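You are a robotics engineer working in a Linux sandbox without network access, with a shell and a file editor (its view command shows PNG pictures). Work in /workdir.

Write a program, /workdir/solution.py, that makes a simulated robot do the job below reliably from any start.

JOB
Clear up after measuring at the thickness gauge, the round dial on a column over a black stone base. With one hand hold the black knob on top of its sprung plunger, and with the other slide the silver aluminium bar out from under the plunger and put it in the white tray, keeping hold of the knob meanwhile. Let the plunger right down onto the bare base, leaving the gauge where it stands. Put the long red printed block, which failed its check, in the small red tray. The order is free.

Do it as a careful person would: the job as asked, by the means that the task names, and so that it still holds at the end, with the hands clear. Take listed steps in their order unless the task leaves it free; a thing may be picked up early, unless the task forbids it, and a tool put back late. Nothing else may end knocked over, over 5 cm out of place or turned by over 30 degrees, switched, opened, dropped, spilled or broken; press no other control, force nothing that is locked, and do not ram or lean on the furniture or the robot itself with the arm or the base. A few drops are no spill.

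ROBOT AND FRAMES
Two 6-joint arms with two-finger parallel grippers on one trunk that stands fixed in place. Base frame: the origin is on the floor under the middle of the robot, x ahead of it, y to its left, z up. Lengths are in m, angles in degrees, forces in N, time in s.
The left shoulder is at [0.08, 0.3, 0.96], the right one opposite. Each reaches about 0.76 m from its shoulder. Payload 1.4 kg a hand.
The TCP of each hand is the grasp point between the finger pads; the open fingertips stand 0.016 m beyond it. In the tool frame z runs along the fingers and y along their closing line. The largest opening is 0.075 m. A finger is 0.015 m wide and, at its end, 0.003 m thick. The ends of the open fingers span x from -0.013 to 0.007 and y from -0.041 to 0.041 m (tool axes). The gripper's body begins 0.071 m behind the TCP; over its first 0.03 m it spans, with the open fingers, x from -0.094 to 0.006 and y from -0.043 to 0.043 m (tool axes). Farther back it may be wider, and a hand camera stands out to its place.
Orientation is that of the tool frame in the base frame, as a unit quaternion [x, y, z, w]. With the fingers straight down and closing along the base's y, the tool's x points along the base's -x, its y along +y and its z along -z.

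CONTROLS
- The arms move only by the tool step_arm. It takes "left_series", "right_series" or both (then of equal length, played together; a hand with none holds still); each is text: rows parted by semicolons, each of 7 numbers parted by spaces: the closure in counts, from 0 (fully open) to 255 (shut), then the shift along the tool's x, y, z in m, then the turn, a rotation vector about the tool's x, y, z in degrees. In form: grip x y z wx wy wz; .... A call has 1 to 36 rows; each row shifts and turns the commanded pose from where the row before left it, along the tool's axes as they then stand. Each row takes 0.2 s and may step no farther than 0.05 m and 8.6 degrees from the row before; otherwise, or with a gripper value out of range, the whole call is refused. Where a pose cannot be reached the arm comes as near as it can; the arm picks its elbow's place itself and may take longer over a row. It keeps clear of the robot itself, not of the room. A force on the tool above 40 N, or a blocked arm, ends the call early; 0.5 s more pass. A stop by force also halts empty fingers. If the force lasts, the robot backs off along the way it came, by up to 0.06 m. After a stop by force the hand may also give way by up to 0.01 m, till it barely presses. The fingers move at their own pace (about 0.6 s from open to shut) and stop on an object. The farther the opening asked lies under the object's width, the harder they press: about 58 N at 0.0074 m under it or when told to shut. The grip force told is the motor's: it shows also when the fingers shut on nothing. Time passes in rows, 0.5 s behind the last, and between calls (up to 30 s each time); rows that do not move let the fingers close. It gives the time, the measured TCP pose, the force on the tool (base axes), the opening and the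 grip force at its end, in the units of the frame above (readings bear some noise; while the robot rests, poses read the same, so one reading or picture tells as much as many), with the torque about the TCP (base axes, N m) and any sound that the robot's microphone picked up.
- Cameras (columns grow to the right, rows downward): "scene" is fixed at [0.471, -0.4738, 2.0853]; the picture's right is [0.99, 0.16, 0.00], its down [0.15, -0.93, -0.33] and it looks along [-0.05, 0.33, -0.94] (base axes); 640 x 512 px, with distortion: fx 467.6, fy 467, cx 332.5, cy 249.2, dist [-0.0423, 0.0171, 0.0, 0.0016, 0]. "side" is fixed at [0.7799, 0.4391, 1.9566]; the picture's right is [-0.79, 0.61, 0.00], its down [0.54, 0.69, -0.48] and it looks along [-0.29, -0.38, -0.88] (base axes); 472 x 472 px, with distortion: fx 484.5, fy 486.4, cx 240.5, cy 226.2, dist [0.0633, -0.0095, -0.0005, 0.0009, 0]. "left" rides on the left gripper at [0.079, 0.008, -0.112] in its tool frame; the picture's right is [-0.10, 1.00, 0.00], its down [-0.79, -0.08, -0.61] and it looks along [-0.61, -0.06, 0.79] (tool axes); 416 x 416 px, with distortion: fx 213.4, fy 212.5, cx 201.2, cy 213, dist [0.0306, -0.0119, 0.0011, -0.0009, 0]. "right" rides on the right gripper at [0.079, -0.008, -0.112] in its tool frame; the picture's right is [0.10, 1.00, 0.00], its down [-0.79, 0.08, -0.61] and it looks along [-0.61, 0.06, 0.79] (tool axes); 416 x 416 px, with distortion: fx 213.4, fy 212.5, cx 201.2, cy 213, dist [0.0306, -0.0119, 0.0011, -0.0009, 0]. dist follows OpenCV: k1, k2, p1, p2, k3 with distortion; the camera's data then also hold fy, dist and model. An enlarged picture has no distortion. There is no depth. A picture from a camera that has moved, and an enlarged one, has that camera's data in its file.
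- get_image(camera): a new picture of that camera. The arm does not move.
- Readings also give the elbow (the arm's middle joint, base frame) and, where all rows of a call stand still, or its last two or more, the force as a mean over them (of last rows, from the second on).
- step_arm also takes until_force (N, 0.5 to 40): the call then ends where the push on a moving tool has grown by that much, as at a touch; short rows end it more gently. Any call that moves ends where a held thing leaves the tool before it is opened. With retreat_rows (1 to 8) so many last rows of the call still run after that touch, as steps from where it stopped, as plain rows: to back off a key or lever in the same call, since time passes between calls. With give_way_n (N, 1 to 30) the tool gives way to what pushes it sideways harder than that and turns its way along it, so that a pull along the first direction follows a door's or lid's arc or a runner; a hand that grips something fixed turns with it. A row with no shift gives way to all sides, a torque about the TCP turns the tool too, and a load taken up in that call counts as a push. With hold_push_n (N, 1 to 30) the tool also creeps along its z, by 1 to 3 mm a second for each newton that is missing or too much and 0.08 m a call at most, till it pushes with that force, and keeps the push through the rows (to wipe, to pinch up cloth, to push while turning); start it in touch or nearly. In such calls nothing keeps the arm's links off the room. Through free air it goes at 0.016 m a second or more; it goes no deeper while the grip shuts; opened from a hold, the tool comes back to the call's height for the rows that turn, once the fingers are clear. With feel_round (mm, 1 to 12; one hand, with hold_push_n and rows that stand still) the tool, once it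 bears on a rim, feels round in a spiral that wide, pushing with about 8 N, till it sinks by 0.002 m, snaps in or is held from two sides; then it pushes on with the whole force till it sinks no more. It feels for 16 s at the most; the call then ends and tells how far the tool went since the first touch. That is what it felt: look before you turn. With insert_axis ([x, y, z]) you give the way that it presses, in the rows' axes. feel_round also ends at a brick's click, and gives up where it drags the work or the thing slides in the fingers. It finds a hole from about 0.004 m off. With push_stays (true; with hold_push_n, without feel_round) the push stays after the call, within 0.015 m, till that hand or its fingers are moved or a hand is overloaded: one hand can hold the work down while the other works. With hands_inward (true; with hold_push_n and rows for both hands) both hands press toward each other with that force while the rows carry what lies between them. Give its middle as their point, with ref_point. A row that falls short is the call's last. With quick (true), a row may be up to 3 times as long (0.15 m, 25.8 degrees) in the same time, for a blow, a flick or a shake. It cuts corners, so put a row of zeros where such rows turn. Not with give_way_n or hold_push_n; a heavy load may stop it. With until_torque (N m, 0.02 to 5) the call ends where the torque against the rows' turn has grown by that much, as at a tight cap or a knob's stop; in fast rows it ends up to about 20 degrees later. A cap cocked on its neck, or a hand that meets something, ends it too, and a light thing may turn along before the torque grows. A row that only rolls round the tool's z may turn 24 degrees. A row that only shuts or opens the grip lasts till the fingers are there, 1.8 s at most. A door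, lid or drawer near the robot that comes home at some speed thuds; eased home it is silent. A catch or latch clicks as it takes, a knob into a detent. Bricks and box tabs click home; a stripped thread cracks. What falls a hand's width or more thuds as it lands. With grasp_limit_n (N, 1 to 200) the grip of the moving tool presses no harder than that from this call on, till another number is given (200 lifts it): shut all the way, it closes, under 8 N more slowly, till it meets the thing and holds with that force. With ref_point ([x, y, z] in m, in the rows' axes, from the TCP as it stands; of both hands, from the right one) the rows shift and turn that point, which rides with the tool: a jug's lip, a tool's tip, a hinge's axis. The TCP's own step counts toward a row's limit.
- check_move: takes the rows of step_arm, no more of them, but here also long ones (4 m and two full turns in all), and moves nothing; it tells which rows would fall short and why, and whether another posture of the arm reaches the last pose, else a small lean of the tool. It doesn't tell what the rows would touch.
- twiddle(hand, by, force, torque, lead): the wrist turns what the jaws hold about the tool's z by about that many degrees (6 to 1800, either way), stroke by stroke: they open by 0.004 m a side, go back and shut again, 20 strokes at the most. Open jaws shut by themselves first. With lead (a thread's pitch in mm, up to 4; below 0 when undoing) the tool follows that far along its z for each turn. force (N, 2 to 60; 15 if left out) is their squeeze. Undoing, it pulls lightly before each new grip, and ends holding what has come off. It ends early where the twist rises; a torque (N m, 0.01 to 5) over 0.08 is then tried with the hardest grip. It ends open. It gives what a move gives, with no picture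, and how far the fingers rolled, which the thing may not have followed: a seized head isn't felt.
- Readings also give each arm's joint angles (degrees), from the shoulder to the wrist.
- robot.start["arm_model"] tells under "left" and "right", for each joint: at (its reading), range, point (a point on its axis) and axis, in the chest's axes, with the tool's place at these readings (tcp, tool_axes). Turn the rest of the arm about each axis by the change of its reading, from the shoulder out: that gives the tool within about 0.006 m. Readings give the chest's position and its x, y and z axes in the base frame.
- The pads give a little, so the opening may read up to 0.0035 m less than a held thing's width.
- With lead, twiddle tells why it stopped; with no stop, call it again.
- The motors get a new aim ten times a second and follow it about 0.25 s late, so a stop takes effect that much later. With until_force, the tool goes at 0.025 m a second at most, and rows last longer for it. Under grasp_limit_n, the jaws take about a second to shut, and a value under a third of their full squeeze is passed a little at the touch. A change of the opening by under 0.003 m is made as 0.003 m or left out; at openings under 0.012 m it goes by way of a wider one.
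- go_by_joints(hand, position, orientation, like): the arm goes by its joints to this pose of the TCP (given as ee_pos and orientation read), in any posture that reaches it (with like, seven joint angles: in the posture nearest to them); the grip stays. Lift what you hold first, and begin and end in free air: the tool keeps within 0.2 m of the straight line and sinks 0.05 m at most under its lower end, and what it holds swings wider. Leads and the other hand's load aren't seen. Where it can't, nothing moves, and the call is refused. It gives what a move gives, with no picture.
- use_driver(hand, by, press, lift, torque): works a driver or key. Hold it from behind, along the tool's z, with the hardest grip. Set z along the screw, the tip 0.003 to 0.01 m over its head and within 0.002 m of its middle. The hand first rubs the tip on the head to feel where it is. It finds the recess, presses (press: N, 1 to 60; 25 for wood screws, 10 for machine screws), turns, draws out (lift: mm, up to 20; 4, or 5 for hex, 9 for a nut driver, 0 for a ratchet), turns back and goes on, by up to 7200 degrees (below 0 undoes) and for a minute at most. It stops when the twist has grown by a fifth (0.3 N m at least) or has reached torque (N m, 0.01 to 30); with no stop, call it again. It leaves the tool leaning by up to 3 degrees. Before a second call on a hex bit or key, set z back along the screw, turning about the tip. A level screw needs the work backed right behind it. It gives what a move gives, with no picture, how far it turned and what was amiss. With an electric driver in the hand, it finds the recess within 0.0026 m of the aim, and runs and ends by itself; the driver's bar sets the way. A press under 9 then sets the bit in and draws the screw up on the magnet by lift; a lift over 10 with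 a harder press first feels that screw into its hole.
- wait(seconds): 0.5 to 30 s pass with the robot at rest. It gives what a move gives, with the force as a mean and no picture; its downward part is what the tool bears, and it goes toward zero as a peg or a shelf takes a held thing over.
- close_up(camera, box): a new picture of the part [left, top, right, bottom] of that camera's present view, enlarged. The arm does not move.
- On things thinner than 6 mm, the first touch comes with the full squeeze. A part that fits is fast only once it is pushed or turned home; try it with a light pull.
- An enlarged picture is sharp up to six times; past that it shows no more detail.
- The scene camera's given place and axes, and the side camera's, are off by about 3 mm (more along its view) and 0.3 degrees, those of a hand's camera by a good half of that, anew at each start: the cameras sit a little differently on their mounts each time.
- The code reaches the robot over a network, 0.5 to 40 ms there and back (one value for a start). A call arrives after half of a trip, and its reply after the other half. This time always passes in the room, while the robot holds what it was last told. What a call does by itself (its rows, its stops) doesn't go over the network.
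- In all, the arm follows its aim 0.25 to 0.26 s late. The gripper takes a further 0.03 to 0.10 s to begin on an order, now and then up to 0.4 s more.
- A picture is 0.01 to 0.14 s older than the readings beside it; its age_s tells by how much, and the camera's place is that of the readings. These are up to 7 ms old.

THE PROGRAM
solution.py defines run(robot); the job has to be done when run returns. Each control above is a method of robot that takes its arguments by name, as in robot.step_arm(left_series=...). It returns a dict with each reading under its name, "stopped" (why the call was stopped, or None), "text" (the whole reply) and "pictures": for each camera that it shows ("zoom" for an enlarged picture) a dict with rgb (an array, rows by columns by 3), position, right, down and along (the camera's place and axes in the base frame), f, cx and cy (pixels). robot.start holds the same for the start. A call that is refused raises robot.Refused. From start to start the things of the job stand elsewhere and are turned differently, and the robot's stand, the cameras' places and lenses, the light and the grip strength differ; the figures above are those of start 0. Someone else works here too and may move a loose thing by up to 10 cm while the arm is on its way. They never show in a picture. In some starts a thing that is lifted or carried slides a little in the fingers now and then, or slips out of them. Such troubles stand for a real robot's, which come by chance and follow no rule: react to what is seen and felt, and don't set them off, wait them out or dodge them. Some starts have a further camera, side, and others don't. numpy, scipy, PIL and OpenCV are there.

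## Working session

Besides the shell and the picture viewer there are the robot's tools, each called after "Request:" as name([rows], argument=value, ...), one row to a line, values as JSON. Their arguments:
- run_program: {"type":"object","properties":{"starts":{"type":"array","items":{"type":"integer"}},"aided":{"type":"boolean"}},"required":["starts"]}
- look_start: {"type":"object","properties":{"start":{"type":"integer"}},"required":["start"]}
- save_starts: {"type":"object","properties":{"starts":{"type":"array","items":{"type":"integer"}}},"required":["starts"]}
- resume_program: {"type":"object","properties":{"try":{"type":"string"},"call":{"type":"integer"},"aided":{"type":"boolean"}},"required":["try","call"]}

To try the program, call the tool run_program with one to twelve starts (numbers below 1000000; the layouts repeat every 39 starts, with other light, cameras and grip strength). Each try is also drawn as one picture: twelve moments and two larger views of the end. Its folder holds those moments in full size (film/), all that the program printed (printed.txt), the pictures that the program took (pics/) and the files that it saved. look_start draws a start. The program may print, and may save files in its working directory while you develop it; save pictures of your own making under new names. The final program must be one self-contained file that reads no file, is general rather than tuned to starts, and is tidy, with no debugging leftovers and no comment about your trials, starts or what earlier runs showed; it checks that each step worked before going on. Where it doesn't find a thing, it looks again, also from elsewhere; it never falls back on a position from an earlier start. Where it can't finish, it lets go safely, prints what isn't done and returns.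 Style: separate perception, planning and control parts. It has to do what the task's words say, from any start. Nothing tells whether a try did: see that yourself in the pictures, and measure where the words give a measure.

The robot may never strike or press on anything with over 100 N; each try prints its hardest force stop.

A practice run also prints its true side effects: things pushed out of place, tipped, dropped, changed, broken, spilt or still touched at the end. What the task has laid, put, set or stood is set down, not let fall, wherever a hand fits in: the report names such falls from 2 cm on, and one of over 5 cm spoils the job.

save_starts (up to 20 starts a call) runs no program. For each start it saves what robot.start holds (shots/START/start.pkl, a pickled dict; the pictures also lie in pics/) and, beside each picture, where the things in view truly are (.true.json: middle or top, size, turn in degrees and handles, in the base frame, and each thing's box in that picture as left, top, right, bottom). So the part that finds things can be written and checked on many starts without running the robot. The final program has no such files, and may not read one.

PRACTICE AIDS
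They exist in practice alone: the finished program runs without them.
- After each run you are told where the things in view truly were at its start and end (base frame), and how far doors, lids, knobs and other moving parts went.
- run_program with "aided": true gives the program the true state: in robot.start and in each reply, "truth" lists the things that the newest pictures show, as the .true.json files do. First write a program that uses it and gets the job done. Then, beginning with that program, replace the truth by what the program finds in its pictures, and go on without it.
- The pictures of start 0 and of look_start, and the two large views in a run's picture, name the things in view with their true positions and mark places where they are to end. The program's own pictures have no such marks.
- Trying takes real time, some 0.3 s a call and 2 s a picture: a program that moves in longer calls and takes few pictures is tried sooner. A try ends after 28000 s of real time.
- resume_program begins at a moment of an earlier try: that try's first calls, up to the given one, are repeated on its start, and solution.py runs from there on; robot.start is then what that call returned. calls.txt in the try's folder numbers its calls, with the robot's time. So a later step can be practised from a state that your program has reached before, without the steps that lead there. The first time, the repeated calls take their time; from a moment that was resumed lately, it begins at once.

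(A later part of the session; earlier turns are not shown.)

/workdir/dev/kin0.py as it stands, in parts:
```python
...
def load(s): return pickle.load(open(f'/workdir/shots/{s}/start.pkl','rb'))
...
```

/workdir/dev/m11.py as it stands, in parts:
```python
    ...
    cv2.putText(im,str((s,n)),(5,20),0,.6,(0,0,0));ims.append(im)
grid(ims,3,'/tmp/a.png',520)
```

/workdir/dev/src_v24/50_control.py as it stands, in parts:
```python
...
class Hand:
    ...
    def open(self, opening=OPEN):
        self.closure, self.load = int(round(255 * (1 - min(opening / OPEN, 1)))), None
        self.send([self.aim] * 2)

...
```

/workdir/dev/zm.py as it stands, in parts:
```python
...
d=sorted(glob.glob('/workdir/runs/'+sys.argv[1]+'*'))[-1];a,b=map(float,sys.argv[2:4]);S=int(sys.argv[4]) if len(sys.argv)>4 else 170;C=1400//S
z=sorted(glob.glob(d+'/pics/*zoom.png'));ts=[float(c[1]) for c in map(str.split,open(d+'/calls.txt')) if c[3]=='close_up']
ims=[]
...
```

Request:
run_program(starts=[890,891,892,893,894,895,896,897,898,899,900,901])

```text
start 890: the program ran to its end; ended at 271 s after 201 calls; force stops 0; side effects: none; picture: runs/074_start890/film.png
truly, at the start (base frame, m): thickness gauge lifting knob middle [0.547, -0.32, 1.087], slid to 0.0195 (shut 0.0, open 0.04); profile offcut middle [0.552, -0.31, 0.91], turned -90.0 degrees; flake tray middle [0.611, -0.04, 0.88], turned 111.0 degrees; rough printed block middle [0.554, -0.512, 0.872], turned 37.0 degrees; red parts tray middle [0.647, -0.713, 0.873], turned 24.0 degrees; thickness gauge zero button middle [0.53, -0.32, 1.003], slid to -0.0 (shut 0.0, open 0.003); thickness gauge middle [0.58, -0.32, 0.975], turned -90.0 degrees; assembly bench swatches drawer middle [0.696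, 0.33, 0.745], slid to 0.0 (shut 0.0, open 0.33); thickness gauge power switch middle [0.61, -0.32, 1.037], turned to -12.0 degrees (shut -12.0, open 12.0); flexible printed bumper middle [0.8, 0.27, 0.87]; flexible printed bumper middle [0.8, 0.37, 0.87]; assembly bench fittings drawer middle [0.696, -0.22, 0.745], slid to 0.0 (shut 0.0, open 0.33)
truly, at the end (base frame, m): thickness gauge lifting knob middle [0.547, -0.32, 1.067], slid to -0.0 (shut 0.0, open 0.04); profile offcut middle [0.612, -0.038, 0.874], turned -15.0 degrees; flake tray middle [0.611, -0.04, 0.88], turned 111.0 degrees; rough printed block middle [0.622, -0.692, 0.876], turned 93.0 degrees; red parts tray middle [0.622, -0.692, 0.873], turned 0.0 degrees; thickness gauge zero button middle [0.53, -0.32, 1.003], slid to -0.0 (shut 0.0, open 0.003); thickness gauge middle [0.58, -0.32, 0.975], turned -90.0 degrees; thickness gauge power switch middle [0.61, -0.32, 1.037], turned to -12.0 degrees (shut -12.0, open 12.0)
truly, parts that move: thickness gauge lifting knob slides from 0 (shut) to 40 (open) mm: 19.5 at the start, -0 to 34.6 on the way, -0 at the end; thickness gauge zero button slides from 0 (shut) to 3 (open) mm: -0 at the start, -0 to -0 on the way, -0 at the end; assembly bench swatches drawer slides from 0 (shut) to 330 (open) mm: 0 at the start, 0 to 0 on the way, 0 at the end; thickness gauge power switch turns from -12 (shut) to 12 (open) degrees: -12 at the start, -12 to -12 on the way, -12 at the end; assembly bench fittings drawer slides from 0 (shut) to 330 (open) mm: 0 at the start, 0 to 0 on the way, 0 at the end; assembly bench prints drawer slides from 0 (shut) to 330 (open) mm: 0 at the start, 0 to 0 on the way, 0 at the end; cell tester cradle spring contact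 slides from 0 (shut) to 5 (open) mm: -0 at the start, -0 to -0 on the way, -0 at the end; second printed roller bearing slides from 0 (shut) to 6 (open) mm: 0 at the start, 0 to 0 on the way, 0 at the end

start 891: the program ran to its end; ended at 190 s after 165 calls; force stops 0; side effects: none; picture: runs/074_start891/film.png
truly, at the start (base frame, m): thickness gauge lifting knob middle [0.497, 0.03, 1.087], slid to 0.0195 (shut 0.0, open 0.04); profile offcut middle [0.502, 0.04, 0.91], turned -90.0 degrees; flake tray middle [0.625, 0.262, 0.88], turned -119.0 degrees; rough printed block middle [0.525, -0.287, 0.872], turned -147.0 degrees; red parts tray middle [0.589, -0.424, 0.873], turned -66.0 degrees; thickness gauge middle [0.53, 0.03, 0.975], turned -90.0 degrees; thickness gauge zero button middle [0.48, 0.03, 1.003], slid to -0.0 (shut 0.0, open 0.003); assembly bench prints drawer middle [0.646, -0.42, 0.745], slid to 0.0 (shut 0.0, open 0.33); assembly bench fittings drawer middle [0.646, 0.13, 0.745], slid to 0.0 (shut 0.0, open 0.33); thickness gauge power switch middle [0.56, 0.03, 1.037], turned to -12.0 degrees (shut -12.0, open 12.0); printed gear middle [0.76, 0.32, 0.869], turned -90.0 degrees; ribbon roll middle [0.78, -0.29, 0.881], turned -90.0 degrees; battery cell middle [0.765, -0.41, 0.869], turned -90.0 degrees; ribbon roll middle [0.78, -0.2, 0.881], turned -90.0 degrees; printed knob middle [0.75, -0.12, 0.871], turned -90.0 degrees; first printed roller bearing middle [0.79, 0.23, 0.879], slid to 0.0 (shut 0.0, open 0.006)
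truly, at the end (base frame, m): thickness gauge lifting knob middle [0.497, 0.03, 1.067], slid to -0.0 (shut 0.0, open 0.04); profile offcut middle [0.629, 0.262, 0.874], turned 1.0 degrees; flake tray middle [0.625, 0.262, 0.88], turned -119.0 degrees; rough printed block middle [0.594, -0.428, 0.876], turned -155.0 degrees; red parts tray middle [0.591, -0.428, 0.873], turned -64.0 degrees; assembly bench prints drawer middle [0.646, -0.42, 0.745], slid to 0.0 (shut 0.0, open 0.33)
truly, parts that move: thickness gauge lifting knob slides from 0 (shut) to 40 (open) mm: 19.5 at the start, -0 to 31 on the way, -0 at the end; thickness gauge zero button slides from 0 (shut) to 3 (open) mm: -0 at the start, -0 to -0 on the way, -0 at the end; assembly bench prints drawer slides from 0 (shut) to 330 (open) mm: 0 at the start, 0 to 0 on the way, 0 at the end; assembly bench fittings drawer slides from 0 (shut) to 330 (open) mm: 0 at the start, 0 to 0 on the way, 0 at the end; thickness gauge power switch turns from -12 (shut) to 12 (open) degrees: -12 at the start, -12 to -12 on the way, -12 at the end; first printed roller bearing slides from 0 (shut) to 6 (open) mm: 0 at the start, 0 to 0 on the way, 0 at the end; tag printer power switch turns from -12 (shut) to 12 (open) degrees: -12 at the start, -12 to -12 on the way, -12 at the end; second printed roller bearing slides from 0 (shut) to 6 (open) mm: 0 at the start, 0 to 0 on the way, 0 at the end

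start 892: the program ran to its end; ended at 244 s after 182 calls; force stops 0; side effects: none; picture: runs/074_start892/film.png
truly, at the start (base frame, m): thickness gauge lifting knob middle [0.497, -0.02, 1.087], slid to 0.0195 (shut 0.0, open 0.04); profile offcut middle [0.502, -0.01, 0.91], turned -90.0 degrees; flake tray middle [0.62, 0.276, 0.88], turned 12.0 degrees; rough printed block middle [0.612, -0.182, 0.872], turned 164.0 degrees; red parts tray middle [0.617, -0.382, 0.873], turned -120.0 degrees; thickness gauge middle [0.53, -0.02, 0.975], turned -90.0 degrees; thickness gauge zero button middle [0.48, -0.02, 1.003], slid to -0.0 (shut 0.0, open 0.003); assembly bench prints drawer middle [0.646, -0.47, 0.745], slid to 0.0 (shut 0.0, open 0.33); thickness gauge power switch middle [0.56, -0.02, 1.037], turned to -12.0 degrees (shut -12.0, open 12.0); assembly bench fittings drawer middle [0.646, 0.08, 0.745], slid to 0.0 (shut 0.0, open 0.33); printed gear middle [0.76, 0.27, 0.869], turned -90.0 degrees; printed knob middle [0.75, -0.17, 0.871], turned -90.0 degrees; ribbon roll middle [0.78, -0.34, 0.881], turned -90.0 degrees; ribbon roll middle [0.78, -0.25, 0.881], turned -90.0 degrees; printed housing middle [0.78, 0.36, 0.869], turned -90.0 degrees; battery cell middle [0.765, -0.46, 0.869], turned -90.0 degrees
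truly, at the end (base frame, m): thickness gauge lifting knob middle [0.497, -0.02, 1.067], slid to -0.0 (shut 0.0, open 0.04); profile offcut middle [0.623, 0.275, 0.874], turned -48.0 degrees; flake tray middle [0.62, 0.276, 0.88], turned 12.0 degrees; rough printed block middle [0.617, -0.381, 0.876], turned 150.0 degrees; red parts tray middle [0.618, -0.38, 0.873], turned -120.0 degrees; assembly bench prints drawer middle [0.646, -0.47, 0.745], slid to 0.0 (shut 0.0, open 0.33); thickness gauge zero button middle [0.48, -0.02, 1.003], slid to -0.0 (shut 0.0, open 0.003)
truly, parts that move: thickness gauge lifting knob slides from 0 (shut) to 40 (open) mm: 19.5 at the start, -0 to 33.3 on the way, -0 at the end; thickness gauge zero button slides from 0 (shut) to 3 (open) mm: -0 at the start, -0 to -0 on the way, -0 at the end; assembly bench prints drawer slides from 0 (shut) to 330 (open) mm: 0 at the start, 0 to 0 on the way, 0 at the end; thickness gauge power switch turns from -12 (shut) to 12 (open) degrees: -12 at the start, -12 to -12 on the way, -12 at the end; assembly bench fittings drawer slides from 0 (shut) to 330 (open) mm: 0 at the start, 0 to 0 on the way, 0 at the end; cell tester cradle spring contact slides from 0 (shut) to 5 (open) mm: -0 at the start, -0 to -0 on the way, -0 at the end; tag printer power switch turns from -12 (shut) to 12 (open) degrees: -12 at the start, -12 to -12 on the way, -12 at the end; second printed roller bearing slides from 0 (shut) to 6 (open) mm: 0 at the start, 0 to 0 on the way, 0 at the end

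start 893: the program ran to its end; ended at 183 s after 151 calls; force stops 0; side effects: none; picture: runs/074_start893/film.png
truly, at the start (base frame, m): thickness gauge lifting knob middle [0.547, 0.08, 1.087], slid to 0.0195 (shut 0.0, open 0.04); profile offcut middle [0.552, 0.09, 0.91], turned -90.0 degrees; flake tray middle [0.55, 0.235, 0.88], turned 7.0 degrees; rough printed block middle [0.545, -0.209, 0.872], turned -153.0 degrees; red parts tray middle [0.61, -0.419, 0.873], turned -89.0 degrees; thickness gauge zero button middle [0.53, 0.08, 1.003], slid to -0.0 (shut 0.0, open 0.003); thickness gauge middle [0.58, 0.08, 0.975], turned -90.0 degrees; assembly bench prints drawer middle [0.696, -0.37, 0.745], slid to 0.0 (shut 0.0, open 0.33); thickness gauge power switch middle [0.61, 0.08, 1.037], turned to -12.0 degrees (shut -12.0, open 12.0); assembly bench fittings drawer middle [0.696, 0.18, 0.745], slid to 0.0 (shut 0.0, open 0.33); printed gear middle [0.81, 0.37, 0.869], turned -90.0 degrees; battery cell middle [0.815, -0.36, 0.869], turned -90.0 degrees; ribbon roll middle [0.83, -0.24, 0.881], turned -90.0 degrees; printed bracket middle [0.8, 0.12, 0.877], turned -90.0 degrees; first printed roller bearing middle [0.84, 0.28, 0.879], slid to 0.0 (shut 0.0, open 0.006); printed roller middle [0.84, 0.28, 0.868], turned -90.0 degrees
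truly, at the end (base frame, m): thickness gauge lifting knob middle [0.547, 0.08, 1.067], slid to -0.0 (shut 0.0, open 0.04); profile offcut middle [0.55, 0.233, 0.874], turned -54.0 degrees; flake tray middle [0.549, 0.235, 0.88], turned 6.0 degrees; rough printed block middle [0.612, -0.421, 0.876], turned -179.0 degrees; red parts tray middle [0.61, -0.419, 0.873], turned -90.0 degrees; thickness gauge zero button middle [0.531, 0.08, 1.003], slid to -0.0 (shut 0.0, open 0.003)
truly, parts that move: thickness gauge lifting knob slides from 0 (shut) to 40 (open) mm: 19.5 at the start, -0 to 32.1 on the way, -0 at the end; thickness gauge zero button slides from 0 (shut) to 3 (open) mm: -0 at the start, -0 to -0 on the way, -0 at the end; assembly bench prints drawer slides from 0 (shut) to 330 (open) mm: 0 at the start, 0 to 0 on the way, 0 at the end; thickness gauge power switch turns from -12 (shut) to 12 (open) degrees: -12 at the start, -12 to -12 on the way, -12 at the end; assembly bench fittings drawer slides from 0 (shut) to 330 (open) mm: 0 at the start, 0 to 0 on the way, 0 at the end; first printed roller bearing slides from 0 (shut) to 6 (open) mm: 0 at the start, 0 to 0 on the way, 0 at the end; cell tester cradle spring contact slides from 0 (shut) to 5 (open) mm: -0 at the start, -0 to -0 on the way, -0 at the end; second printed roller bearing slides from 0 (shut) to 6 (open) mm: 0 at the start, 0 to 0 on the way, 0 at the end

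start 894: the program ran to its end; ended at 284 s after 211 calls; force stops 0; side effects: none; picture: runs/074_start894/film.png
truly, at the start (base frame, m): thickness gauge lifting knob middle [0.547, 0.08, 1.087], slid to 0.0195 (shut 0.0, open 0.04); profile offcut middle [0.552, 0.09, 0.91], turned -90.0 degrees; flake tray middle [0.677, 0.423, 0.88], turned 93.0 degrees; rough printed block middle [0.728, -0.179, 0.872], turned 60.0 degrees; red parts tray middle [0.659, -0.312, 0.873], turned -65.0 degrees; thickness gauge zero button middle [0.53, 0.08, 1.003], slid to -0.0 (shut 0.0, open 0.003); thickness gauge middle [0.58, 0.08, 0.975], turned -90.0 degrees; assembly bench prints drawer middle [0.696, -0.37, 0.745], slid to 0.0 (shut 0.0, open 0.33); thickness gauge power switch middle [0.61, 0.08, 1.037], turned to -12.0 degrees (shut -12.0, open 12.0); assembly bench fittings drawer middle [0.696, 0.18, 0.745], slid to 0.0 (shut 0.0, open 0.33); printed gear middle [0.81, 0.37, 0.869], turned -90.0 degrees; battery cell middle [0.815, -0.36, 0.869], turned -90.0 degrees; ribbon roll middle [0.83, -0.24, 0.881], turned -90.0 degrees; printed bracket middle [0.8, 0.12, 0.877], turned -90.0 degrees; battery cell middle [0.815, -0.45, 0.869], turned -90.0 degrees; first printed roller bearing middle [0.84, 0.28, 0.879], slid to 0.0 (shut 0.0, open 0.006)
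truly, at the end (base frame, m): thickness gauge lifting knob middle [0.547, 0.08, 1.067], slid to -0.0 (shut 0.0, open 0.04); profile offcut middle [0.679, 0.422, 0.874], turned 35.0 degrees; flake tray middle [0.677, 0.423, 0.88], turned 93.0 degrees; rough printed block middle [0.656, -0.315, 0.876], turned 25.0 degrees; red parts tray middle [0.659, -0.312, 0.873], turned -65.0 degrees; thickness gauge zero button middle [0.531, 0.08, 1.003], slid to -0.0 (shut 0.0, open 0.003)
truly, parts that move: thickness gauge lifting knob slides from 0 (shut) to 40 (open) mm: 19.5 at the start, -0 to 32.3 on the way, -0 at the end; thickness gauge zero button slides from 0 (shut) to 3 (open) mm: -0 at the start, -0 to -0 on the way, -0 at the end; assembly bench prints drawer slides from 0 (shut) to 330 (open) mm: 0 at the start, 0 to 0 on the way, 0 at the end; thickness gauge power switch turns from -12 (shut) to 12 (open) degrees: -12 at the start, -12 to -12 on the way, -12 at the end; assembly bench fittings drawer slides from 0 (shut) to 330 (open) mm: 0 at the start, 0 to 0 on the way, 0 at the end; first printed roller bearing slides from 0 (shut) to 6 (open) mm: 0 at the start, 0 to 0 on the way, 0 at the end; second printed roller bearing slides from 0 (shut) to 6 (open) mm: 0 at the start, 0 to 0 on the way, 0 at the end; cell tester cradle spring contact slides from 0 (shut) to 5 (open) mm: -0 at the start, -0 to -0 on the way, -0 at the end

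start 895: the program ran to its end; ended at 229 s after 163 calls; force stops 0; side effects: none; picture: runs/074_start895/film.png
truly, at the start (base frame, m): thickness gauge lifting knob middle [0.497, 0.03, 1.087], slid to 0.0195 (shut 0.0, open 0.04); profile offcut middle [0.502, 0.04, 0.91], turned -90.0 degrees; flake tray middle [0.54, 0.391, 0.88], turned -69.0 degrees; rough printed block middle [0.551, -0.156, 0.872], turned -103.0 degrees; red parts tray middle [0.513, -0.452, 0.873], turned 14.0 degrees; thickness gauge middle [0.53, 0.03, 0.975], turned -90.0 degrees; thickness gauge zero button middle [0.48, 0.03, 1.003], slid to -0.0 (shut 0.0, open 0.003); assembly bench prints drawer middle [0.646, -0.42, 0.745], slid to 0.0 (shut 0.0, open 0.33); assembly bench fittings drawer middle [0.646, 0.13, 0.745], slid to 0.0 (shut 0.0, open 0.33); thickness gauge power switch middle [0.56, 0.03, 1.037], turned to -12.0 degrees (shut -12.0, open 12.0); printed gear middle [0.76, 0.32, 0.869], turned -90.0 degrees; ribbon roll middle [0.78, -0.29, 0.881], turned -90.0 degrees; battery cell middle [0.765, -0.41, 0.869], turned -90.0 degrees; ribbon roll middle [0.78, -0.2, 0.881], turned -90.0 degrees; printed knob middle [0.75, -0.12, 0.871], turned -90.0 degrees; printed housing middle [0.78, 0.41, 0.869], turned -90.0 degrees
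truly, at the end (base frame, m): thickness gauge lifting knob middle [0.497, 0.03, 1.067], slid to -0.0 (shut 0.0, open 0.04); profile offcut middle [0.545, 0.392, 0.874], turned -15.0 degrees; flake tray middle [0.54, 0.391, 0.88], turned -69.0 degrees; rough printed block middle [0.517, -0.453, 0.876], turned -78.0 degrees; red parts tray middle [0.518, -0.451, 0.873], turned 13.0 degrees; thickness gauge zero button middle [0.481, 0.03, 1.003], slid to -0.0 (shut 0.0, open 0.003); assembly bench prints drawer middle [0.646, -0.42, 0.745], slid to 0.0 (shut 0.0, open 0.33)
truly, parts that move: thickness gauge lifting knob slides from 0 (shut) to 40 (open) mm: 19.5 at the start, -0 to 31.6 on the way, -0 at the end; thickness gauge zero button slides from 0 (shut) to 3 (open) mm: -0 at the start, -0 to -0 on the way, -0 at the end; assembly bench prints drawer slides from 0 (shut) to 330 (open) mm: 0 at the start, 0 to 0 on the way, 0 at the end; assembly bench fittings drawer slides from 0 (shut) to 330 (open) mm: 0 at the start, 0 to 0 on the way, 0 at the end; thickness gauge power switch turns from -12 (shut) to 12 (open) degrees: -12 at the start, -12 to -12 on the way, -12 at the end; second printed roller bearing slides from 0 (shut) to 6 (open) mm: 0 at the start, 0 to 0 on the way, 0 at the end; first printed roller bearing slides from 0 (shut) to 6 (open) mm: 0 at the start, 0 to 0 on the way, 0 at the end; third printed roller bearing slides from 0 (shut) to 6 (open) mm: 0 at the start, 0 to 0 on the way, 0 at the end

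start 896: the program ran to its end; ended at 244 s after 174 calls; force stops 0; side effects: none; picture: runs/074_start896/film.png
truly, at the start (base frame, m): thickness gauge lifting knob middle [0.547, -0.02, 1.087], slid to 0.0195 (shut 0.0, open 0.04); profile offcut middle [0.552, -0.01, 0.91], turned -90.0 degrees; flake tray middle [0.665, 0.287, 0.88], turned 101.0 degrees; rough printed block middle [0.722, -0.261, 0.872], turned 140.0 degrees; red parts tray middle [0.693, -0.372, 0.873], turned -20.0 degrees; thickness gauge zero button middle [0.53, -0.02, 1.003], slid to -0.0 (shut 0.0, open 0.003); thickness gauge middle [0.58, -0.02, 0.975], turned -90.0 degrees; assembly bench prints drawer middle [0.696, -0.47, 0.745], slid to 0.0 (shut 0.0, open 0.33); thickness gauge power switch middle [0.61, -0.02, 1.037], turned to -12.0 degrees (shut -12.0, open 12.0); assembly bench fittings drawer middle [0.696, 0.08, 0.745], slid to 0.0 (shut 0.0, open 0.33); printed gear middle [0.81, 0.27, 0.869], turned -90.0 degrees; printed knob middle [0.8, -0.17, 0.871], turned -90.0 degrees; ribbon roll middle [0.83, -0.34, 0.881], turned -90.0 degrees; ribbon roll middle [0.83, -0.25, 0.881], turned -90.0 degrees; printed housing middle [0.83, 0.36, 0.869], turned -90.0 degrees; battery cell middle [0.815, -0.46, 0.869], turned -90.0 degrees
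truly, at the end (base frame, m): thickness gauge lifting knob middle [0.547, -0.02, 1.067], slid to -0.0 (shut 0.0, open 0.04); profile offcut middle [0.666, 0.287, 0.874], turned -25.0 degrees; flake tray middle [0.665, 0.287, 0.88], turned 101.0 degrees; rough printed block middle [0.698, -0.371, 0.876], turned 76.0 degrees; red parts tray middle [0.697, -0.374, 0.873], turned -17.0 degrees
truly, parts that move: thickness gauge lifting knob slides from 0 (shut) to 40 (open) mm: 19.5 at the start, -0 to 32.4 on the way, -0 at the end; thickness gauge zero button slides from 0 (shut) to 3 (open) mm: -0 at the start, -0 to -0 on the way, -0 at the end; assembly bench prints drawer slides from 0 (shut) to 330 (open) mm: 0 at the start, 0 to 0 on the way, 0 at the end; thickness gauge power switch turns from -12 (shut) to 12 (open) degrees: -12 at the start, -12 to -12 on the way, -12 at the end; assembly bench fittings drawer slides from 0 (shut) to 330 (open) mm: 0 at the start, 0 to 0 on the way, 0 at the end; tag printer print button slides from 0 (shut) to 3 (open) mm: -0 at the start, -0 to -0 on the way, -0 at the end; cell tester cradle spring contact slides from 0 (shut) to 5 (open) mm: -0 at the start, -0 to -0 on the way, -0 at the end; second printed roller bearing slides from 0 (shut) to 6 (open) mm: 0 at the start, 0 to 0 on the way, 0 at the end

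start 897: the program ran to its end; ended at 441 s after 309 calls; force stops 0; side effects: flake tray was pushed out of place; picture: runs/074_start897/film.png
truly, at the start (base frame, m): thickness gauge lifting knob middle [0.497, -0.02, 1.087], slid to 0.0195 (shut 0.0, open 0.04); profile offcut middle [0.502, -0.01, 0.91], turned -90.0 degrees; flake tray middle [0.555, 0.307, 0.88], turned 165.0 degrees; rough printed block middle [0.493, -0.326, 0.872], turned -7.0 degrees; red parts tray middle [0.586, -0.488, 0.873], turned 111.0 degrees; thickness gauge middle [0.53, -0.02, 0.975], turned -90.0 degrees; thickness gauge zero button middle [0.48, -0.02, 1.003], slid to -0.0 (shut 0.0, open 0.003); assembly bench prints drawer middle [0.646, -0.47, 0.745], slid to 0.0 (shut 0.0, open 0.33); thickness gauge power switch middle [0.56, -0.02, 1.037], turned to -12.0 degrees (shut -12.0, open 12.0); assembly bench fittings drawer middle [0.646, 0.08, 0.745], slid to 0.0 (shut 0.0, open 0.33); printed gear middle [0.76, 0.27, 0.869], turned -90.0 degrees; printed knob middle [0.75, -0.17, 0.871], turned -90.0 degrees; ribbon roll middle [0.78, -0.34, 0.881], turned -90.0 degrees; ribbon roll middle [0.78, -0.25, 0.881], turned -90.0 degrees; printed housing middle [0.78, 0.36, 0.869], turned -90.0 degrees; battery cell middle [0.765, -0.46, 0.869], turned -90.0 degrees
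truly, at the end (base frame, m): thickness gauge lifting knob middle [0.497, -0.02, 1.067], slid to -0.0 (shut 0.0, open 0.04); profile offcut middle [0.535, 0.48, 0.874], turned -32.0 degrees; flake tray middle [0.53, 0.482, 0.88], turned -158.0 degrees; rough printed block middle [0.586, -0.483, 0.876], turned -156.0 degrees; red parts tray middle [0.585, -0.482, 0.873], turned 114.0 degrees; assembly bench prints drawer middle [0.646, -0.47, 0.745], slid to 0.0 (shut 0.0, open 0.33)
truly, parts that move: thickness gauge lifting knob slides from 0 (shut) to 40 (open) mm: 19.5 at the start, -0 to 35.7 on the way, -0 at the end; thickness gauge zero button slides from 0 (shut) to 3 (open) mm: -0 at the start, -0 to -0 on the way, -0 at the end; assembly bench prints drawer slides from 0 (shut) to 330 (open) mm: 0 at the start, 0 to 0 on the way, 0 at the end; thickness gauge power switch turns from -12 (shut) to 12 (open) degrees: -12 at the start, -12 to -12 on the way, -12 at the end; assembly bench fittings drawer slides from 0 (shut) to 330 (open) mm: 0 at the start, 0 to 0 on the way, 0 at the end; cell tester cradle spring contact slides from 0 (shut) to 5 (open) mm: -0 at the start, -0 to -0 on the way, -0 at the end; second printed roller bearing slides from 0 (shut) to 6 (open) mm: 0 at the start, 0 to 0 on the way, 0 at the end; first printed roller bearing slides from 0 (shut) to 6 (open) mm: 0 at the start, 0 to 0 on the way, 0 at the end

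start 898: the program ran to its end; ended at 240 s after 185 calls; force stops 0; side effects: none; picture: runs/074_start898/film.png
truly, at the start (base frame, m): thickness gauge lifting knob middle [0.547, 0.03, 1.087], slid to 0.0195 (shut 0.0, open 0.04); profile offcut middle [0.552, 0.04, 0.91], turned -90.0 degrees; flake tray middle [0.576, 0.287, 0.88], turned 107.0 degrees; rough printed block middle [0.62, -0.092, 0.872], turned -135.0 degrees; red parts tray middle [0.727, -0.277, 0.873], turned -67.0 degrees; thickness gauge zero button middle [0.53, 0.03, 1.003], slid to -0.0 (shut 0.0, open 0.003); thickness gauge middle [0.58, 0.03, 0.975], turned -90.0 degrees; assembly bench prints drawer middle [0.696, -0.42, 0.745], slid to 0.0 (shut 0.0, open 0.33); assembly bench fittings drawer middle [0.696, 0.13, 0.745], slid to 0.0 (shut 0.0, open 0.33); thickness gauge power switch middle [0.61, 0.03, 1.037], turned to -12.0 degrees (shut -12.0, open 12.0); printed gear middle [0.81, 0.32, 0.869], turned -90.0 degrees; battery cell middle [0.815, -0.41, 0.869], turned -90.0 degrees; ribbon roll middle [0.83, -0.29, 0.881], turned -90.0 degrees; printed knob middle [0.8, -0.12, 0.871], turned -90.0 degrees; ribbon roll middle [0.83, -0.2, 0.881], turned -90.0 degrees; printed housing middle [0.83, 0.41, 0.869], turned -90.0 degrees
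truly, at the end (base frame, m): thickness gauge lifting knob middle [0.547, 0.03, 1.067], slid to -0.0 (shut 0.0, open 0.04); profile offcut middle [0.578, 0.287, 0.874], turned -19.0 degrees; flake tray middle [0.576, 0.287, 0.88], turned 107.0 degrees; rough printed block middle [0.725, -0.279, 0.876], turned -158.0 degrees; red parts tray middle [0.729, -0.28, 0.873], turned -68.0 degrees
truly, parts that move: thickness gauge lifting knob slides from 0 (shut) to 40 (open) mm: 19.5 at the start, -0 to 29.5 on the way, -0 at the end; thickness gauge zero button slides from 0 (shut) to 3 (open) mm: -0 at the start, -0 to -0 on the way, -0 at the end; assembly bench prints drawer slides from 0 (shut) to 330 (open) mm: 0 at the start, 0 to 0 on the way, 0 at the end; assembly bench fittings drawer slides from 0 (shut) to 330 (open) mm: 0 at the start, 0 to 0 on the way, 0 at the end; thickness gauge power switch turns from -12 (shut) to 12 (open) degrees: -12 at the start, -12 to -12 on the way, -12 at the end; tag printer print button slides from 0 (shut) to 3 (open) mm: -0 at the start, -0 to -0 on the way, -0 at the end; second printed roller bearing slides from 0 (shut) to 6 (open) mm: 0 at the start, 0 to 0 on the way, 0 at the end; first printed roller bearing slides from 0 (shut) to 6 (open) mm: 0 at the start, 0 to 0 on the way, 0 at the end

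start 899: the program ran to its end; ended at 230 s after 171 calls; force stops 0; side effects: none; picture: runs/074_start899/film.png
truly, at the start (base frame, m): thickness gauge lifting knob middle [0.497, -0.02, 1.087], slid to 0.0195 (shut 0.0, open 0.04); profile offcut middle [0.502, -0.01, 0.91], turned -90.0 degrees; flake tray middle [0.593, 0.198, 0.88], turned 78.0 degrees; rough printed block middle [0.626, -0.275, 0.872], turned 91.0 degrees; red parts tray middle [0.614, -0.405, 0.873], turned 116.0 degrees; thickness gauge middle [0.53, -0.02, 0.975], turned -90.0 degrees; assembly bench prints drawer middle [0.646, -0.47, 0.745], slid to 0.0 (shut 0.0, open 0.33); thickness gauge power switch middle [0.56, -0.02, 1.037], turned to -12.0 degrees (shut -12.0, open 12.0); assembly bench fittings drawer middle [0.646, 0.08, 0.745], slid to 0.0 (shut 0.0, open 0.33); printed gear middle [0.76, 0.27, 0.869], turned -90.0 degrees; printed knob middle [0.75, -0.17, 0.871], turned -90.0 degrees; ribbon roll middle [0.78, -0.34, 0.881], turned -90.0 degrees; ribbon roll middle [0.78, -0.25, 0.881], turned -90.0 degrees; printed housing middle [0.78, 0.36, 0.869], turned -90.0 degrees; battery cell middle [0.765, -0.46, 0.869], turned -90.0 degrees; first printed roller bearing middle [0.79, 0.18, 0.879], slid to 0.0 (shut 0.0, open 0.006)
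truly, at the end (base frame, m): thickness gauge lifting knob middle [0.497, -0.02, 1.067], slid to -0.0 (shut 0.0, open 0.04); profile offcut middle [0.598, 0.199, 0.874], turned 24.0 degrees; flake tray middle [0.593, 0.198, 0.88], turned 78.0 degrees; rough printed block middle [0.612, -0.403, 0.876], turned 26.0 degrees; red parts tray middle [0.612, -0.402, 0.873], turned 118.0 degrees; assembly bench prints drawer middle [0.646, -0.47, 0.745], slid to 0.0 (shut 0.0, open 0.33)
truly, parts that move: thickness gauge lifting knob slides from 0 (shut) to 40 (open) mm: 19.5 at the start, -0 to 32.7 on the way, -0 at the end; assembly bench prints drawer slides from 0 (shut) to 330 (open) mm: 0 at the start, 0 to 0 on the way, 0 at the end; thickness gauge power switch turns from -12 (shut) to 12 (open) degrees: -12 at the start, -12 to -12 on the way, -12 at the end; assembly bench fittings drawer slides from 0 (shut) to 330 (open) mm: 0 at the start, 0 to 0 on the way, 0 at the end; first printed roller bearing slides from 0 (shut) to 6 (open) mm: 0 at the start, 0 to 0 on the way, 0 at the end; thickness gauge zero button slides from 0 (shut) to 3 (open) mm: -0 at the start, -0 to -0 on the way, -0 at the end; tag printer power switch turns from -12 (shut) to 12 (open) degrees: -12 at the start, -12 to -12 on the way, -12 at the end; tag printer print button slides from 0 (shut) to 3 (open) mm: -0 at the start, -0 to -0 on the way, -0 at the end

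start 900: the program ran to its end; ended at 224 s after 185 calls; force stops 0; side effects: none; picture: runs/074_start900/film.png
truly, at the start (base frame, m): thickness gauge lifting knob middle [0.497, -0.02, 1.087], slid to 0.0195 (shut 0.0, open 0.04); profile offcut middle [0.502, -0.01, 0.91], turned -90.0 degrees; flake tray middle [0.552, 0.258, 0.88], turned -61.0 degrees; rough printed block middle [0.674, -0.244, 0.872], turned -173.0 degrees; red parts tray middle [0.532, -0.374, 0.873], turned 4.0 degrees; thickness gauge middle [0.53, -0.02, 0.975], turned -90.0 degrees; thickness gauge zero button middle [0.48, -0.02, 1.003], slid to -0.0 (shut 0.0, open 0.003); assembly bench prints drawer middle [0.646, -0.47, 0.745], slid to 0.0 (shut 0.0, open 0.33); thickness gauge power switch middle [0.56, -0.02, 1.037], turned to -12.0 degrees (shut -12.0, open 12.0); assembly bench fittings drawer middle [0.646, 0.08, 0.745], slid to 0.0 (shut 0.0, open 0.33); printed gear middle [0.76, 0.27, 0.869], turned -90.0 degrees; printed knob middle [0.75, -0.17, 0.871], turned -90.0 degrees; ribbon roll middle [0.78, -0.34, 0.881], turned -90.0 degrees; ribbon roll middle [0.78, -0.25, 0.881], turned -90.0 degrees; printed housing middle [0.78, 0.36, 0.869], turned -90.0 degrees; battery cell middle [0.765, -0.46, 0.869], turned -90.0 degrees
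truly, at the end (base frame, m): thickness gauge lifting knob middle [0.497, -0.02, 1.067], slid to -0.0 (shut 0.0, open 0.04); profile offcut middle [0.557, 0.259, 0.874], turned -7.0 degrees; flake tray middle [0.552, 0.258, 0.88], turned -61.0 degrees; rough printed block middle [0.531, -0.371, 0.876], turned 89.0 degrees; red parts tray middle [0.532, -0.373, 0.873], turned 4.0 degrees; assembly bench prints drawer middle [0.646, -0.47, 0.745], slid to 0.0 (shut 0.0, open 0.33)
truly, parts that move: thickness gauge lifting knob slides from 0 (shut) to 40 (open) mm: 19.5 at the start, 0 to 27.5 on the way, -0 at the end; thickness gauge zero button slides from 0 (shut) to 3 (open) mm: -0 at the start, -0 to -0 on the way, -0 at the end; assembly bench prints drawer slides from 0 (shut) to 330 (open) mm: 0 at the start, 0 to 0 on the way, 0 at the end; thickness gauge power switch turns from -12 (shut) to 12 (open) degrees: -12 at the start, -12 to -12 on the way, -12 at the end; assembly bench fittings drawer slides from 0 (shut) to 330 (open) mm: 0 at the start, 0 to 0 on the way, 0 at the end; second printed roller bearing slides from 0 (shut) to 6 (open) mm: 0 at the start, 0 to 0 on the way, 0 at the end; first printed roller bearing slides from 0 (shut) to 6 (open) mm: 0 at the start, 0 to 0 on the way, 0 at the end; third printed roller bearing slides from 0 (shut) to 6 (open) mm: 0 at the start, 0 to 0 on the way, 0 at the end

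start 901: the program ran to its end; ended at 349 s after 254 calls; force stops 0; side effects: none; picture: runs/074_start901/film.png
truly, at the start (base frame, m): thickness gauge lifting knob middle [0.547, -0.32, 1.087], slid to 0.0195 (shut 0.0, open 0.04); profile offcut middle [0.552, -0.31, 0.91], turned -90.0 degrees; flake tray middle [0.699, -0.152, 0.88], turned -23.0 degrees; rough printed block middle [0.622, -0.587, 0.872], turned 72.0 degrees; red parts tray middle [0.621, -0.712, 0.873], turned 180.0 degrees; thickness gauge zero button middle [0.53, -0.32, 1.003], slid to -0.0 (shut 0.0, open 0.003); thickness gauge middle [0.58, -0.32, 0.975], turned -90.0 degrees; assembly bench swatches drawer middle [0.696, 0.33, 0.745], slid to 0.0 (shut 0.0, open 0.33); thickness gauge power switch middle [0.61, -0.32, 1.037], turned to -12.0 degrees (shut -12.0, open 12.0); flexible printed bumper middle [0.8, 0.27, 0.87]; assembly bench fittings drawer middle [0.696, -0.22, 0.745], slid to 0.0 (shut 0.0, open 0.33)
truly, at the end (base frame, m): thickness gauge lifting knob middle [0.547, -0.32, 1.067], slid to -0.0 (shut 0.0, open 0.04); profile offcut middle [0.702, -0.153, 0.874], turned -85.0 degrees; flake tray middle [0.699, -0.15, 0.88], turned -22.0 degrees; rough printed block middle [0.616, -0.711, 0.876], turned 87.0 degrees; red parts tray middle [0.615, -0.711, 0.873], turned 178.0 degrees; thickness gauge zero button middle [0.531, -0.32, 1.003], slid to -0.0 (shut 0.0, open 0.003); thickness gauge middle [0.58, -0.32, 0.975], turned -90.0 degrees; thickness gauge power switch middle [0.61, -0.32, 1.037], turned to -12.0 degrees (shut -12.0, open 12.0)
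truly, parts that move: thickness gauge lifting knob slides from 0 (shut) to 40 (open) mm: 19.5 at the start, -0 to 29.9 on the way, -0 at the end; thickness gauge zero button slides from 0 (shut) to 3 (open) mm: -0 at the start, -0 to -0 on the way, -0 at the end; assembly bench swatches drawer slides from 0 (shut) to 330 (open) mm: 0 at the start, 0 to 0 on the way, 0 at the end; thickness gauge power switch turns from -12 (shut) to 12 (open) degrees: -12 at the start, -12 to -12 on the way, -12 at the end; assembly bench fittings drawer slides from 0 (shut) to 330 (open) mm: 0 at the start, 0 to 0 on the way, 0 at the end; assembly bench prints drawer slides from 0 (shut) to 330 (open) mm: 0 at the start, 0 to 0 on the way, 0 at the end; cell tester cradle spring contact slides from 0 (shut) to 5 (open) mm: -0 at the start, -0 to -0 on the way, -0 at the end; second printed roller bearing slides from 0 (shut) to 6 (open) mm: 0 at the start, 0 to 0 on the way, 0 at the end
```

View /workdir/runs/074_start897/film.png

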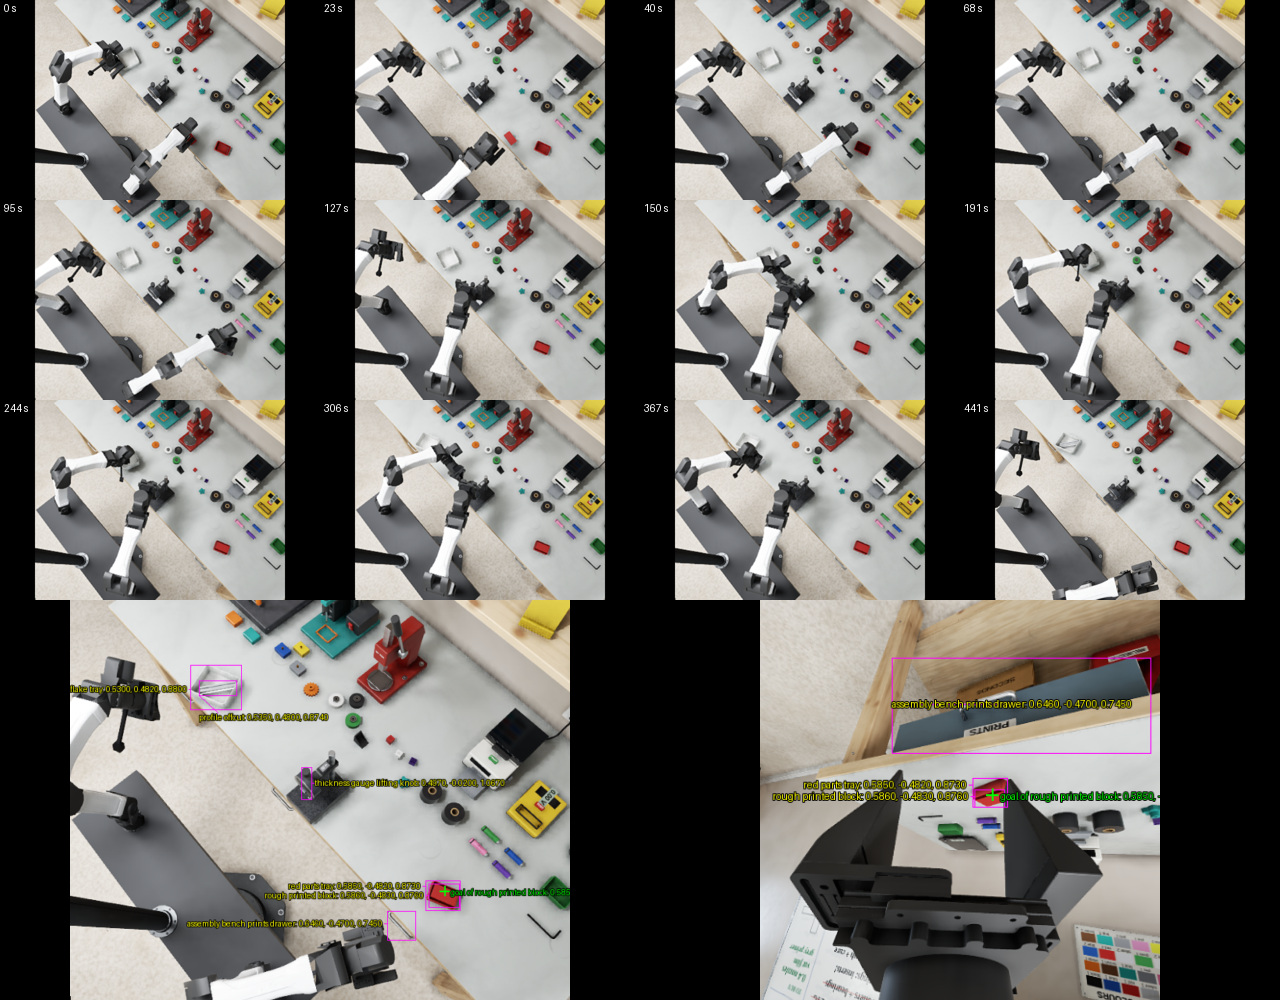

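```bash
cd /workdir/runs/074_start897; cat printed.txt; ls pics | wc -l; awk '{print substr($0,1,110)}' calls.txt | sed -n '1,3p'; ls pics | tr '\n' ' ' | cut -c1-2500; cat /workdir/dev/hp.py | head -30; cat /workdir/dev/fl.py | head -30
```

```text
270
1 2.4 s step_arm
2 4.5 s step_arm
3 5.4 s step_arm
000_left.json 000_left.png 000_right.json 000_right.png 000_scene.json 000_scene.png 000_side.json 000_side.png 006_zoom.json 006_zoom.png 007_zoom.json 007_zoom.png 008_zoom.json 008_zoom.png 009_zoom.json 009_zoom.png 011_zoom.json 011_zoom.png 012_zoom.json 012_zoom.png 013_zoom.json 013_zoom.png 014_zoom.json 014_zoom.png 015_zoom.json 015_zoom.png 016_zoom.json 016_zoom.png 017_zoom.json 017_zoom.png 018_zoom.json 018_zoom.png 019_zoom.json 019_zoom.png 020_zoom.json 020_zoom.png 021_zoom.json 021_zoom.png 023_zoom.json 023_zoom.png 024_zoom.json 024_zoom.png 025_zoom.json 025_zoom.png 026_zoom.json 026_zoom.png 027_zoom.json 027_zoom.png 028_zoom.json 028_zoom.png 029_zoom.json 029_zoom.png 030_zoom.json 030_zoom.png 031_zoom.json 031_zoom.png 035_zoom.json 035_zoom.png 036_zoom.json 036_zoom.png 037_zoom.json 037_zoom.png 041_zoom.json 041_zoom.png 043_zoom.json 043_zoom.png 057_zoom.json 057_zoom.png 058_zoom.json 058_zoom.png 059_zoom.json 059_zoom.png 063_zoom.json 063_zoom.png 064_zoom.json 064_zoom.png 067_zoom.json 067_zoom.png 070_zoom.json 070_zoom.png 081_zoom.json 081_zoom.png 087_zoom.json 087_zoom.png 089_zoom.json 089_zoom.png 102_zoom.json 102_zoom.png 103_zoom.json 103_zoom.png 104_zoom.json 104_zoom.png 107_zoom.json 107_zoom.png 108_zoom.json 108_zoom.png 109_zoom.json 109_zoom.png 110_zoom.json 110_zoom.png 114_zoom.json 114_zoom.png 116_zoom.json 116_zoom.png 118_zoom.json 118_zoom.png 125_zoom.json 125_zoom.png 127_zoom.json 127_zoom.png 131_zoom.json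 131_zoom.png 136_zoom.json 136_zoom.png 137_zoom.json 137_zoom.png 141_zoom.json 141_zoom.png 148_zoom.json 148_zoom.png 151_zoom.json 151_zoom.png 159_zoom.json 159_zoom.png 166_zoom.json 166_zoom.png 174_zoom.json 174_zoom.png 176_zoom.json 176_zoom.png 178_zoom.json 178_zoom.png 189_zoom.json 189_zoom.png 191_zoom.json 191_zoom.png 195_zoom.json 195_zoom.png 196_zoom.json 196_zoom.png 197_zoom.json 197_zoom.png 198_zoom.json 198_zoom.png 199_zoom.json 199_zoom.png 200_zoom.json 200_zoom.png 201_zoom.json 201_zoom.png 202_zoom.json 202_zoom.png 203_zoom.json 203_zoom.png 204_zoom.json 204_zoom.png 205_zoom.json 205_zoom.png 208_zoom.json 208_zoom.png 210_zoom.json 210_zoom.png 213_zoom.json 213_zoom.png 216_zoom.json 216_zoom.png 219_zoom.json 219_zoom.png 222_zoom.json 222_zoom.png 225_zoom.json 225_zoom.png 227_zoom.json 227_zoom.png 229_zoom.json 229_zoom.png 232_zoom.json 232_zoom.png 233_zoom.json 233_zoom.png 234_zoom.json 234_zoom.png 235_zoom.json 235_zoom.png 236_zoom.jso
from dbg import *
def hand_errors(pattern='01[01]_*'):
    out=[]
    for d in sorted(glob.glob('/workdir/runs/'+pattern)):
        if not os.path.exists(d+'/log.pkl'): continue
        n=os.path.basename(d);L=pickle.load(open(d+'/log.pkl','rb'))
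        for k,e in enumerate(L['fits']):
            name,T=e['end'][0]
            if e['cam'] not in('left','right') or name=='fingers' or e['support'][0]<0.55 or e['seen'][0]<150: continue
            t=tru(e,name)
            if not t: continue
            if name=='gauge' and 'yaw' not in t: t=dict(t,yaw=shot_truth(int(n.split('start')[1]))['profile offcut']['yaw'])
            yaw=yaw_of(T);yaw=yaw+(t['yaw']-yaw+45)%90-45
            W=standing(*t['centre'][:2],yaw)
            hp,rp,q,o=e['hands'][e['cam']]
            out.append(dict(run=n,side=e['cam'],k=k,t=e['t'],name=name,true=W@inverse(T)@hp,read=rp,q=q,est=hp,load=len(e['end'])==2 and e['fr'][0][2].shape[0]==6 and name!='gauge'))
    return out
if __name__=='__main__':
    D=hand_errors();pickle.dump(D,open('herr.pkl','wb'));last=None
    for e in D:
        if e['run'] not in('011_start122','011_start136','011_start149','011_start155','010_start3'): continue
        if last and last['run']==e['run'] and last['side']==e['side'] and np.abs(last['q']-e['q']).max()<6: continue
        last=e;sh,sp=difference(e['read'],e['true']);R=e['read'][:3,:3];a=Arm(e['side']);qt=a.joints(e['true'])
        print(e['run'][9:],e['side'][0],'%3d'%e['k'],np.round(e['q']).astype(int),'base',np.round(1000*sh).astype(int),np.round(sp,1),'tool',np.round(R.T@sp,1),'dq',None if qt is None else np.round(qt-e['q'],1))
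from cal1 import *
d=sorted(glob.glob('/workdir/runs/'+sys.argv[1]+'*'))[-1];L=pickle.load(open(d+'/log.pkl','rb'));last={};lo={}
t0,t1=map(float,sys.argv[2:4]) if len(sys.argv)>2 else (0,1e9)
f=lambda v:' '.join('%4d'%round(100*x) for x in np.clip(v,-9.9,9.9))
for side,t,post,q,way,sag,order,cl,F in L['follow']:
    if t0<=t<=t1:
        A=arms[side]
        print(side[0],t,'%2d'%len(post),'dO',f(order-lo.get(side,order)),'|dq',f(q-last.get(side,q)),'|lag',f(order-q),'|err',f(q-post[-1]))
    last[side]=q;lo[side]=order
```

```bash
cd /workdir/dev; export OMP_NUM_THREADS=1; cat > m14.py <<'E'
from dbg import *
import sys,json
d=glob.glob('/workdir/runs/'+sys.argv[1]+'*')[-1];a,b=map(int,sys.argv[2:4])
T={int(l.split()[0]):l.split()[1] for l in open(d+'/calls.txt')}
ims=[]
for f in sorted(glob.glob(d+'/pics/*_zoom.png')):
    n=int(os.path.basename(f)[:3])
    if a<=n<=b:
        j=json.load(open(f[:-3]+'json'))
        im=cv2.resize(cv2.imread(f),(260,260));ims.append(cv2.putText(im,'%d %ss'%(n,T.get(n)),(4,18),0,.6,(255,0,255),2))
while len(ims)%7: ims.append(ims[0]*0)
cv2.imwrite('/tmp/a.png',np.vstack([np.hstack(ims[i:i+7]) for i in range(0,len(ims),7)]))
E
PYTHONPATH=.:$PYTHONPATH python m14.py 074_start897 174 252; sed -n 170,260p ../runs/074_start897/calls.txt | awk '{printf "%s:%s:%s ",$1,$2,substr($4,1,2)}'
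```

```text
170:207.2:cl 171:207.5:cl 172:207.9:cl 173:208.2:cl 174:208.6:cl 175:208.9:cl 176:209.2:cl 177:209.6:cl 178:211.1:cl 179:219.6:st 180:219.7:cl 181:222.9:wa 182:223.0:cl 183:231.8:st 184:231.8:cl 185:240.3:st 186:241.1:st 187:241.2:cl 188:244.3:wa 189:244.3:cl 190:252.9:st 191:253.7:st 192:253.7:cl 193:262.0:st 194:262.0:cl 195:265.3:wa 196:265.3:cl 197:273.6:st 198:273.6:cl 199:275.9:wa 200:275.9:cl 201:276.2:cl 202:277.7:cl 203:278.1:cl 204:278.4:cl 205:278.7:cl 206:278.9:cl 207:279.3:cl 208:279.6:cl 209:279.9:cl 210:280.2:cl 211:281.6:cl 212:290.4:st 213:292.4:st 214:292.4:cl 215:295.7:wa 216:295.7:cl 217:304.6:st 218:306.3:st 219:306.3:cl 220:308.6:wa 221:308.6:cl 222:308.9:cl 223:310.6:cl 224:310.9:cl 225:311.3:cl 226:311.6:cl 227:312.0:cl 228:312.3:cl 229:312.6:cl 230:313.0:cl 231:314.6:cl 232:321.2:st 233:322.3:st 234:323.7:st 235:325.0:st 236:325.5:cl 237:339.0:cl 238:348.4:cl 239:350.1:st 240:352.6:st 241:352.6:cl 242:352.9:cl 243:355.1:st 244:356.4:st 245:356.5:cl 246:357.7:st 247:358.6:st 248:359.6:st 249:359.6:cl 250:360.8:st 251:361.7:st 252:362.6:st 253:363.6:st 254:365.7:st 255:367.4:st 256:370.6:st 257:370.6:cl 258:374.2:wa 259:374.2:cl 260:378.2:st 
```

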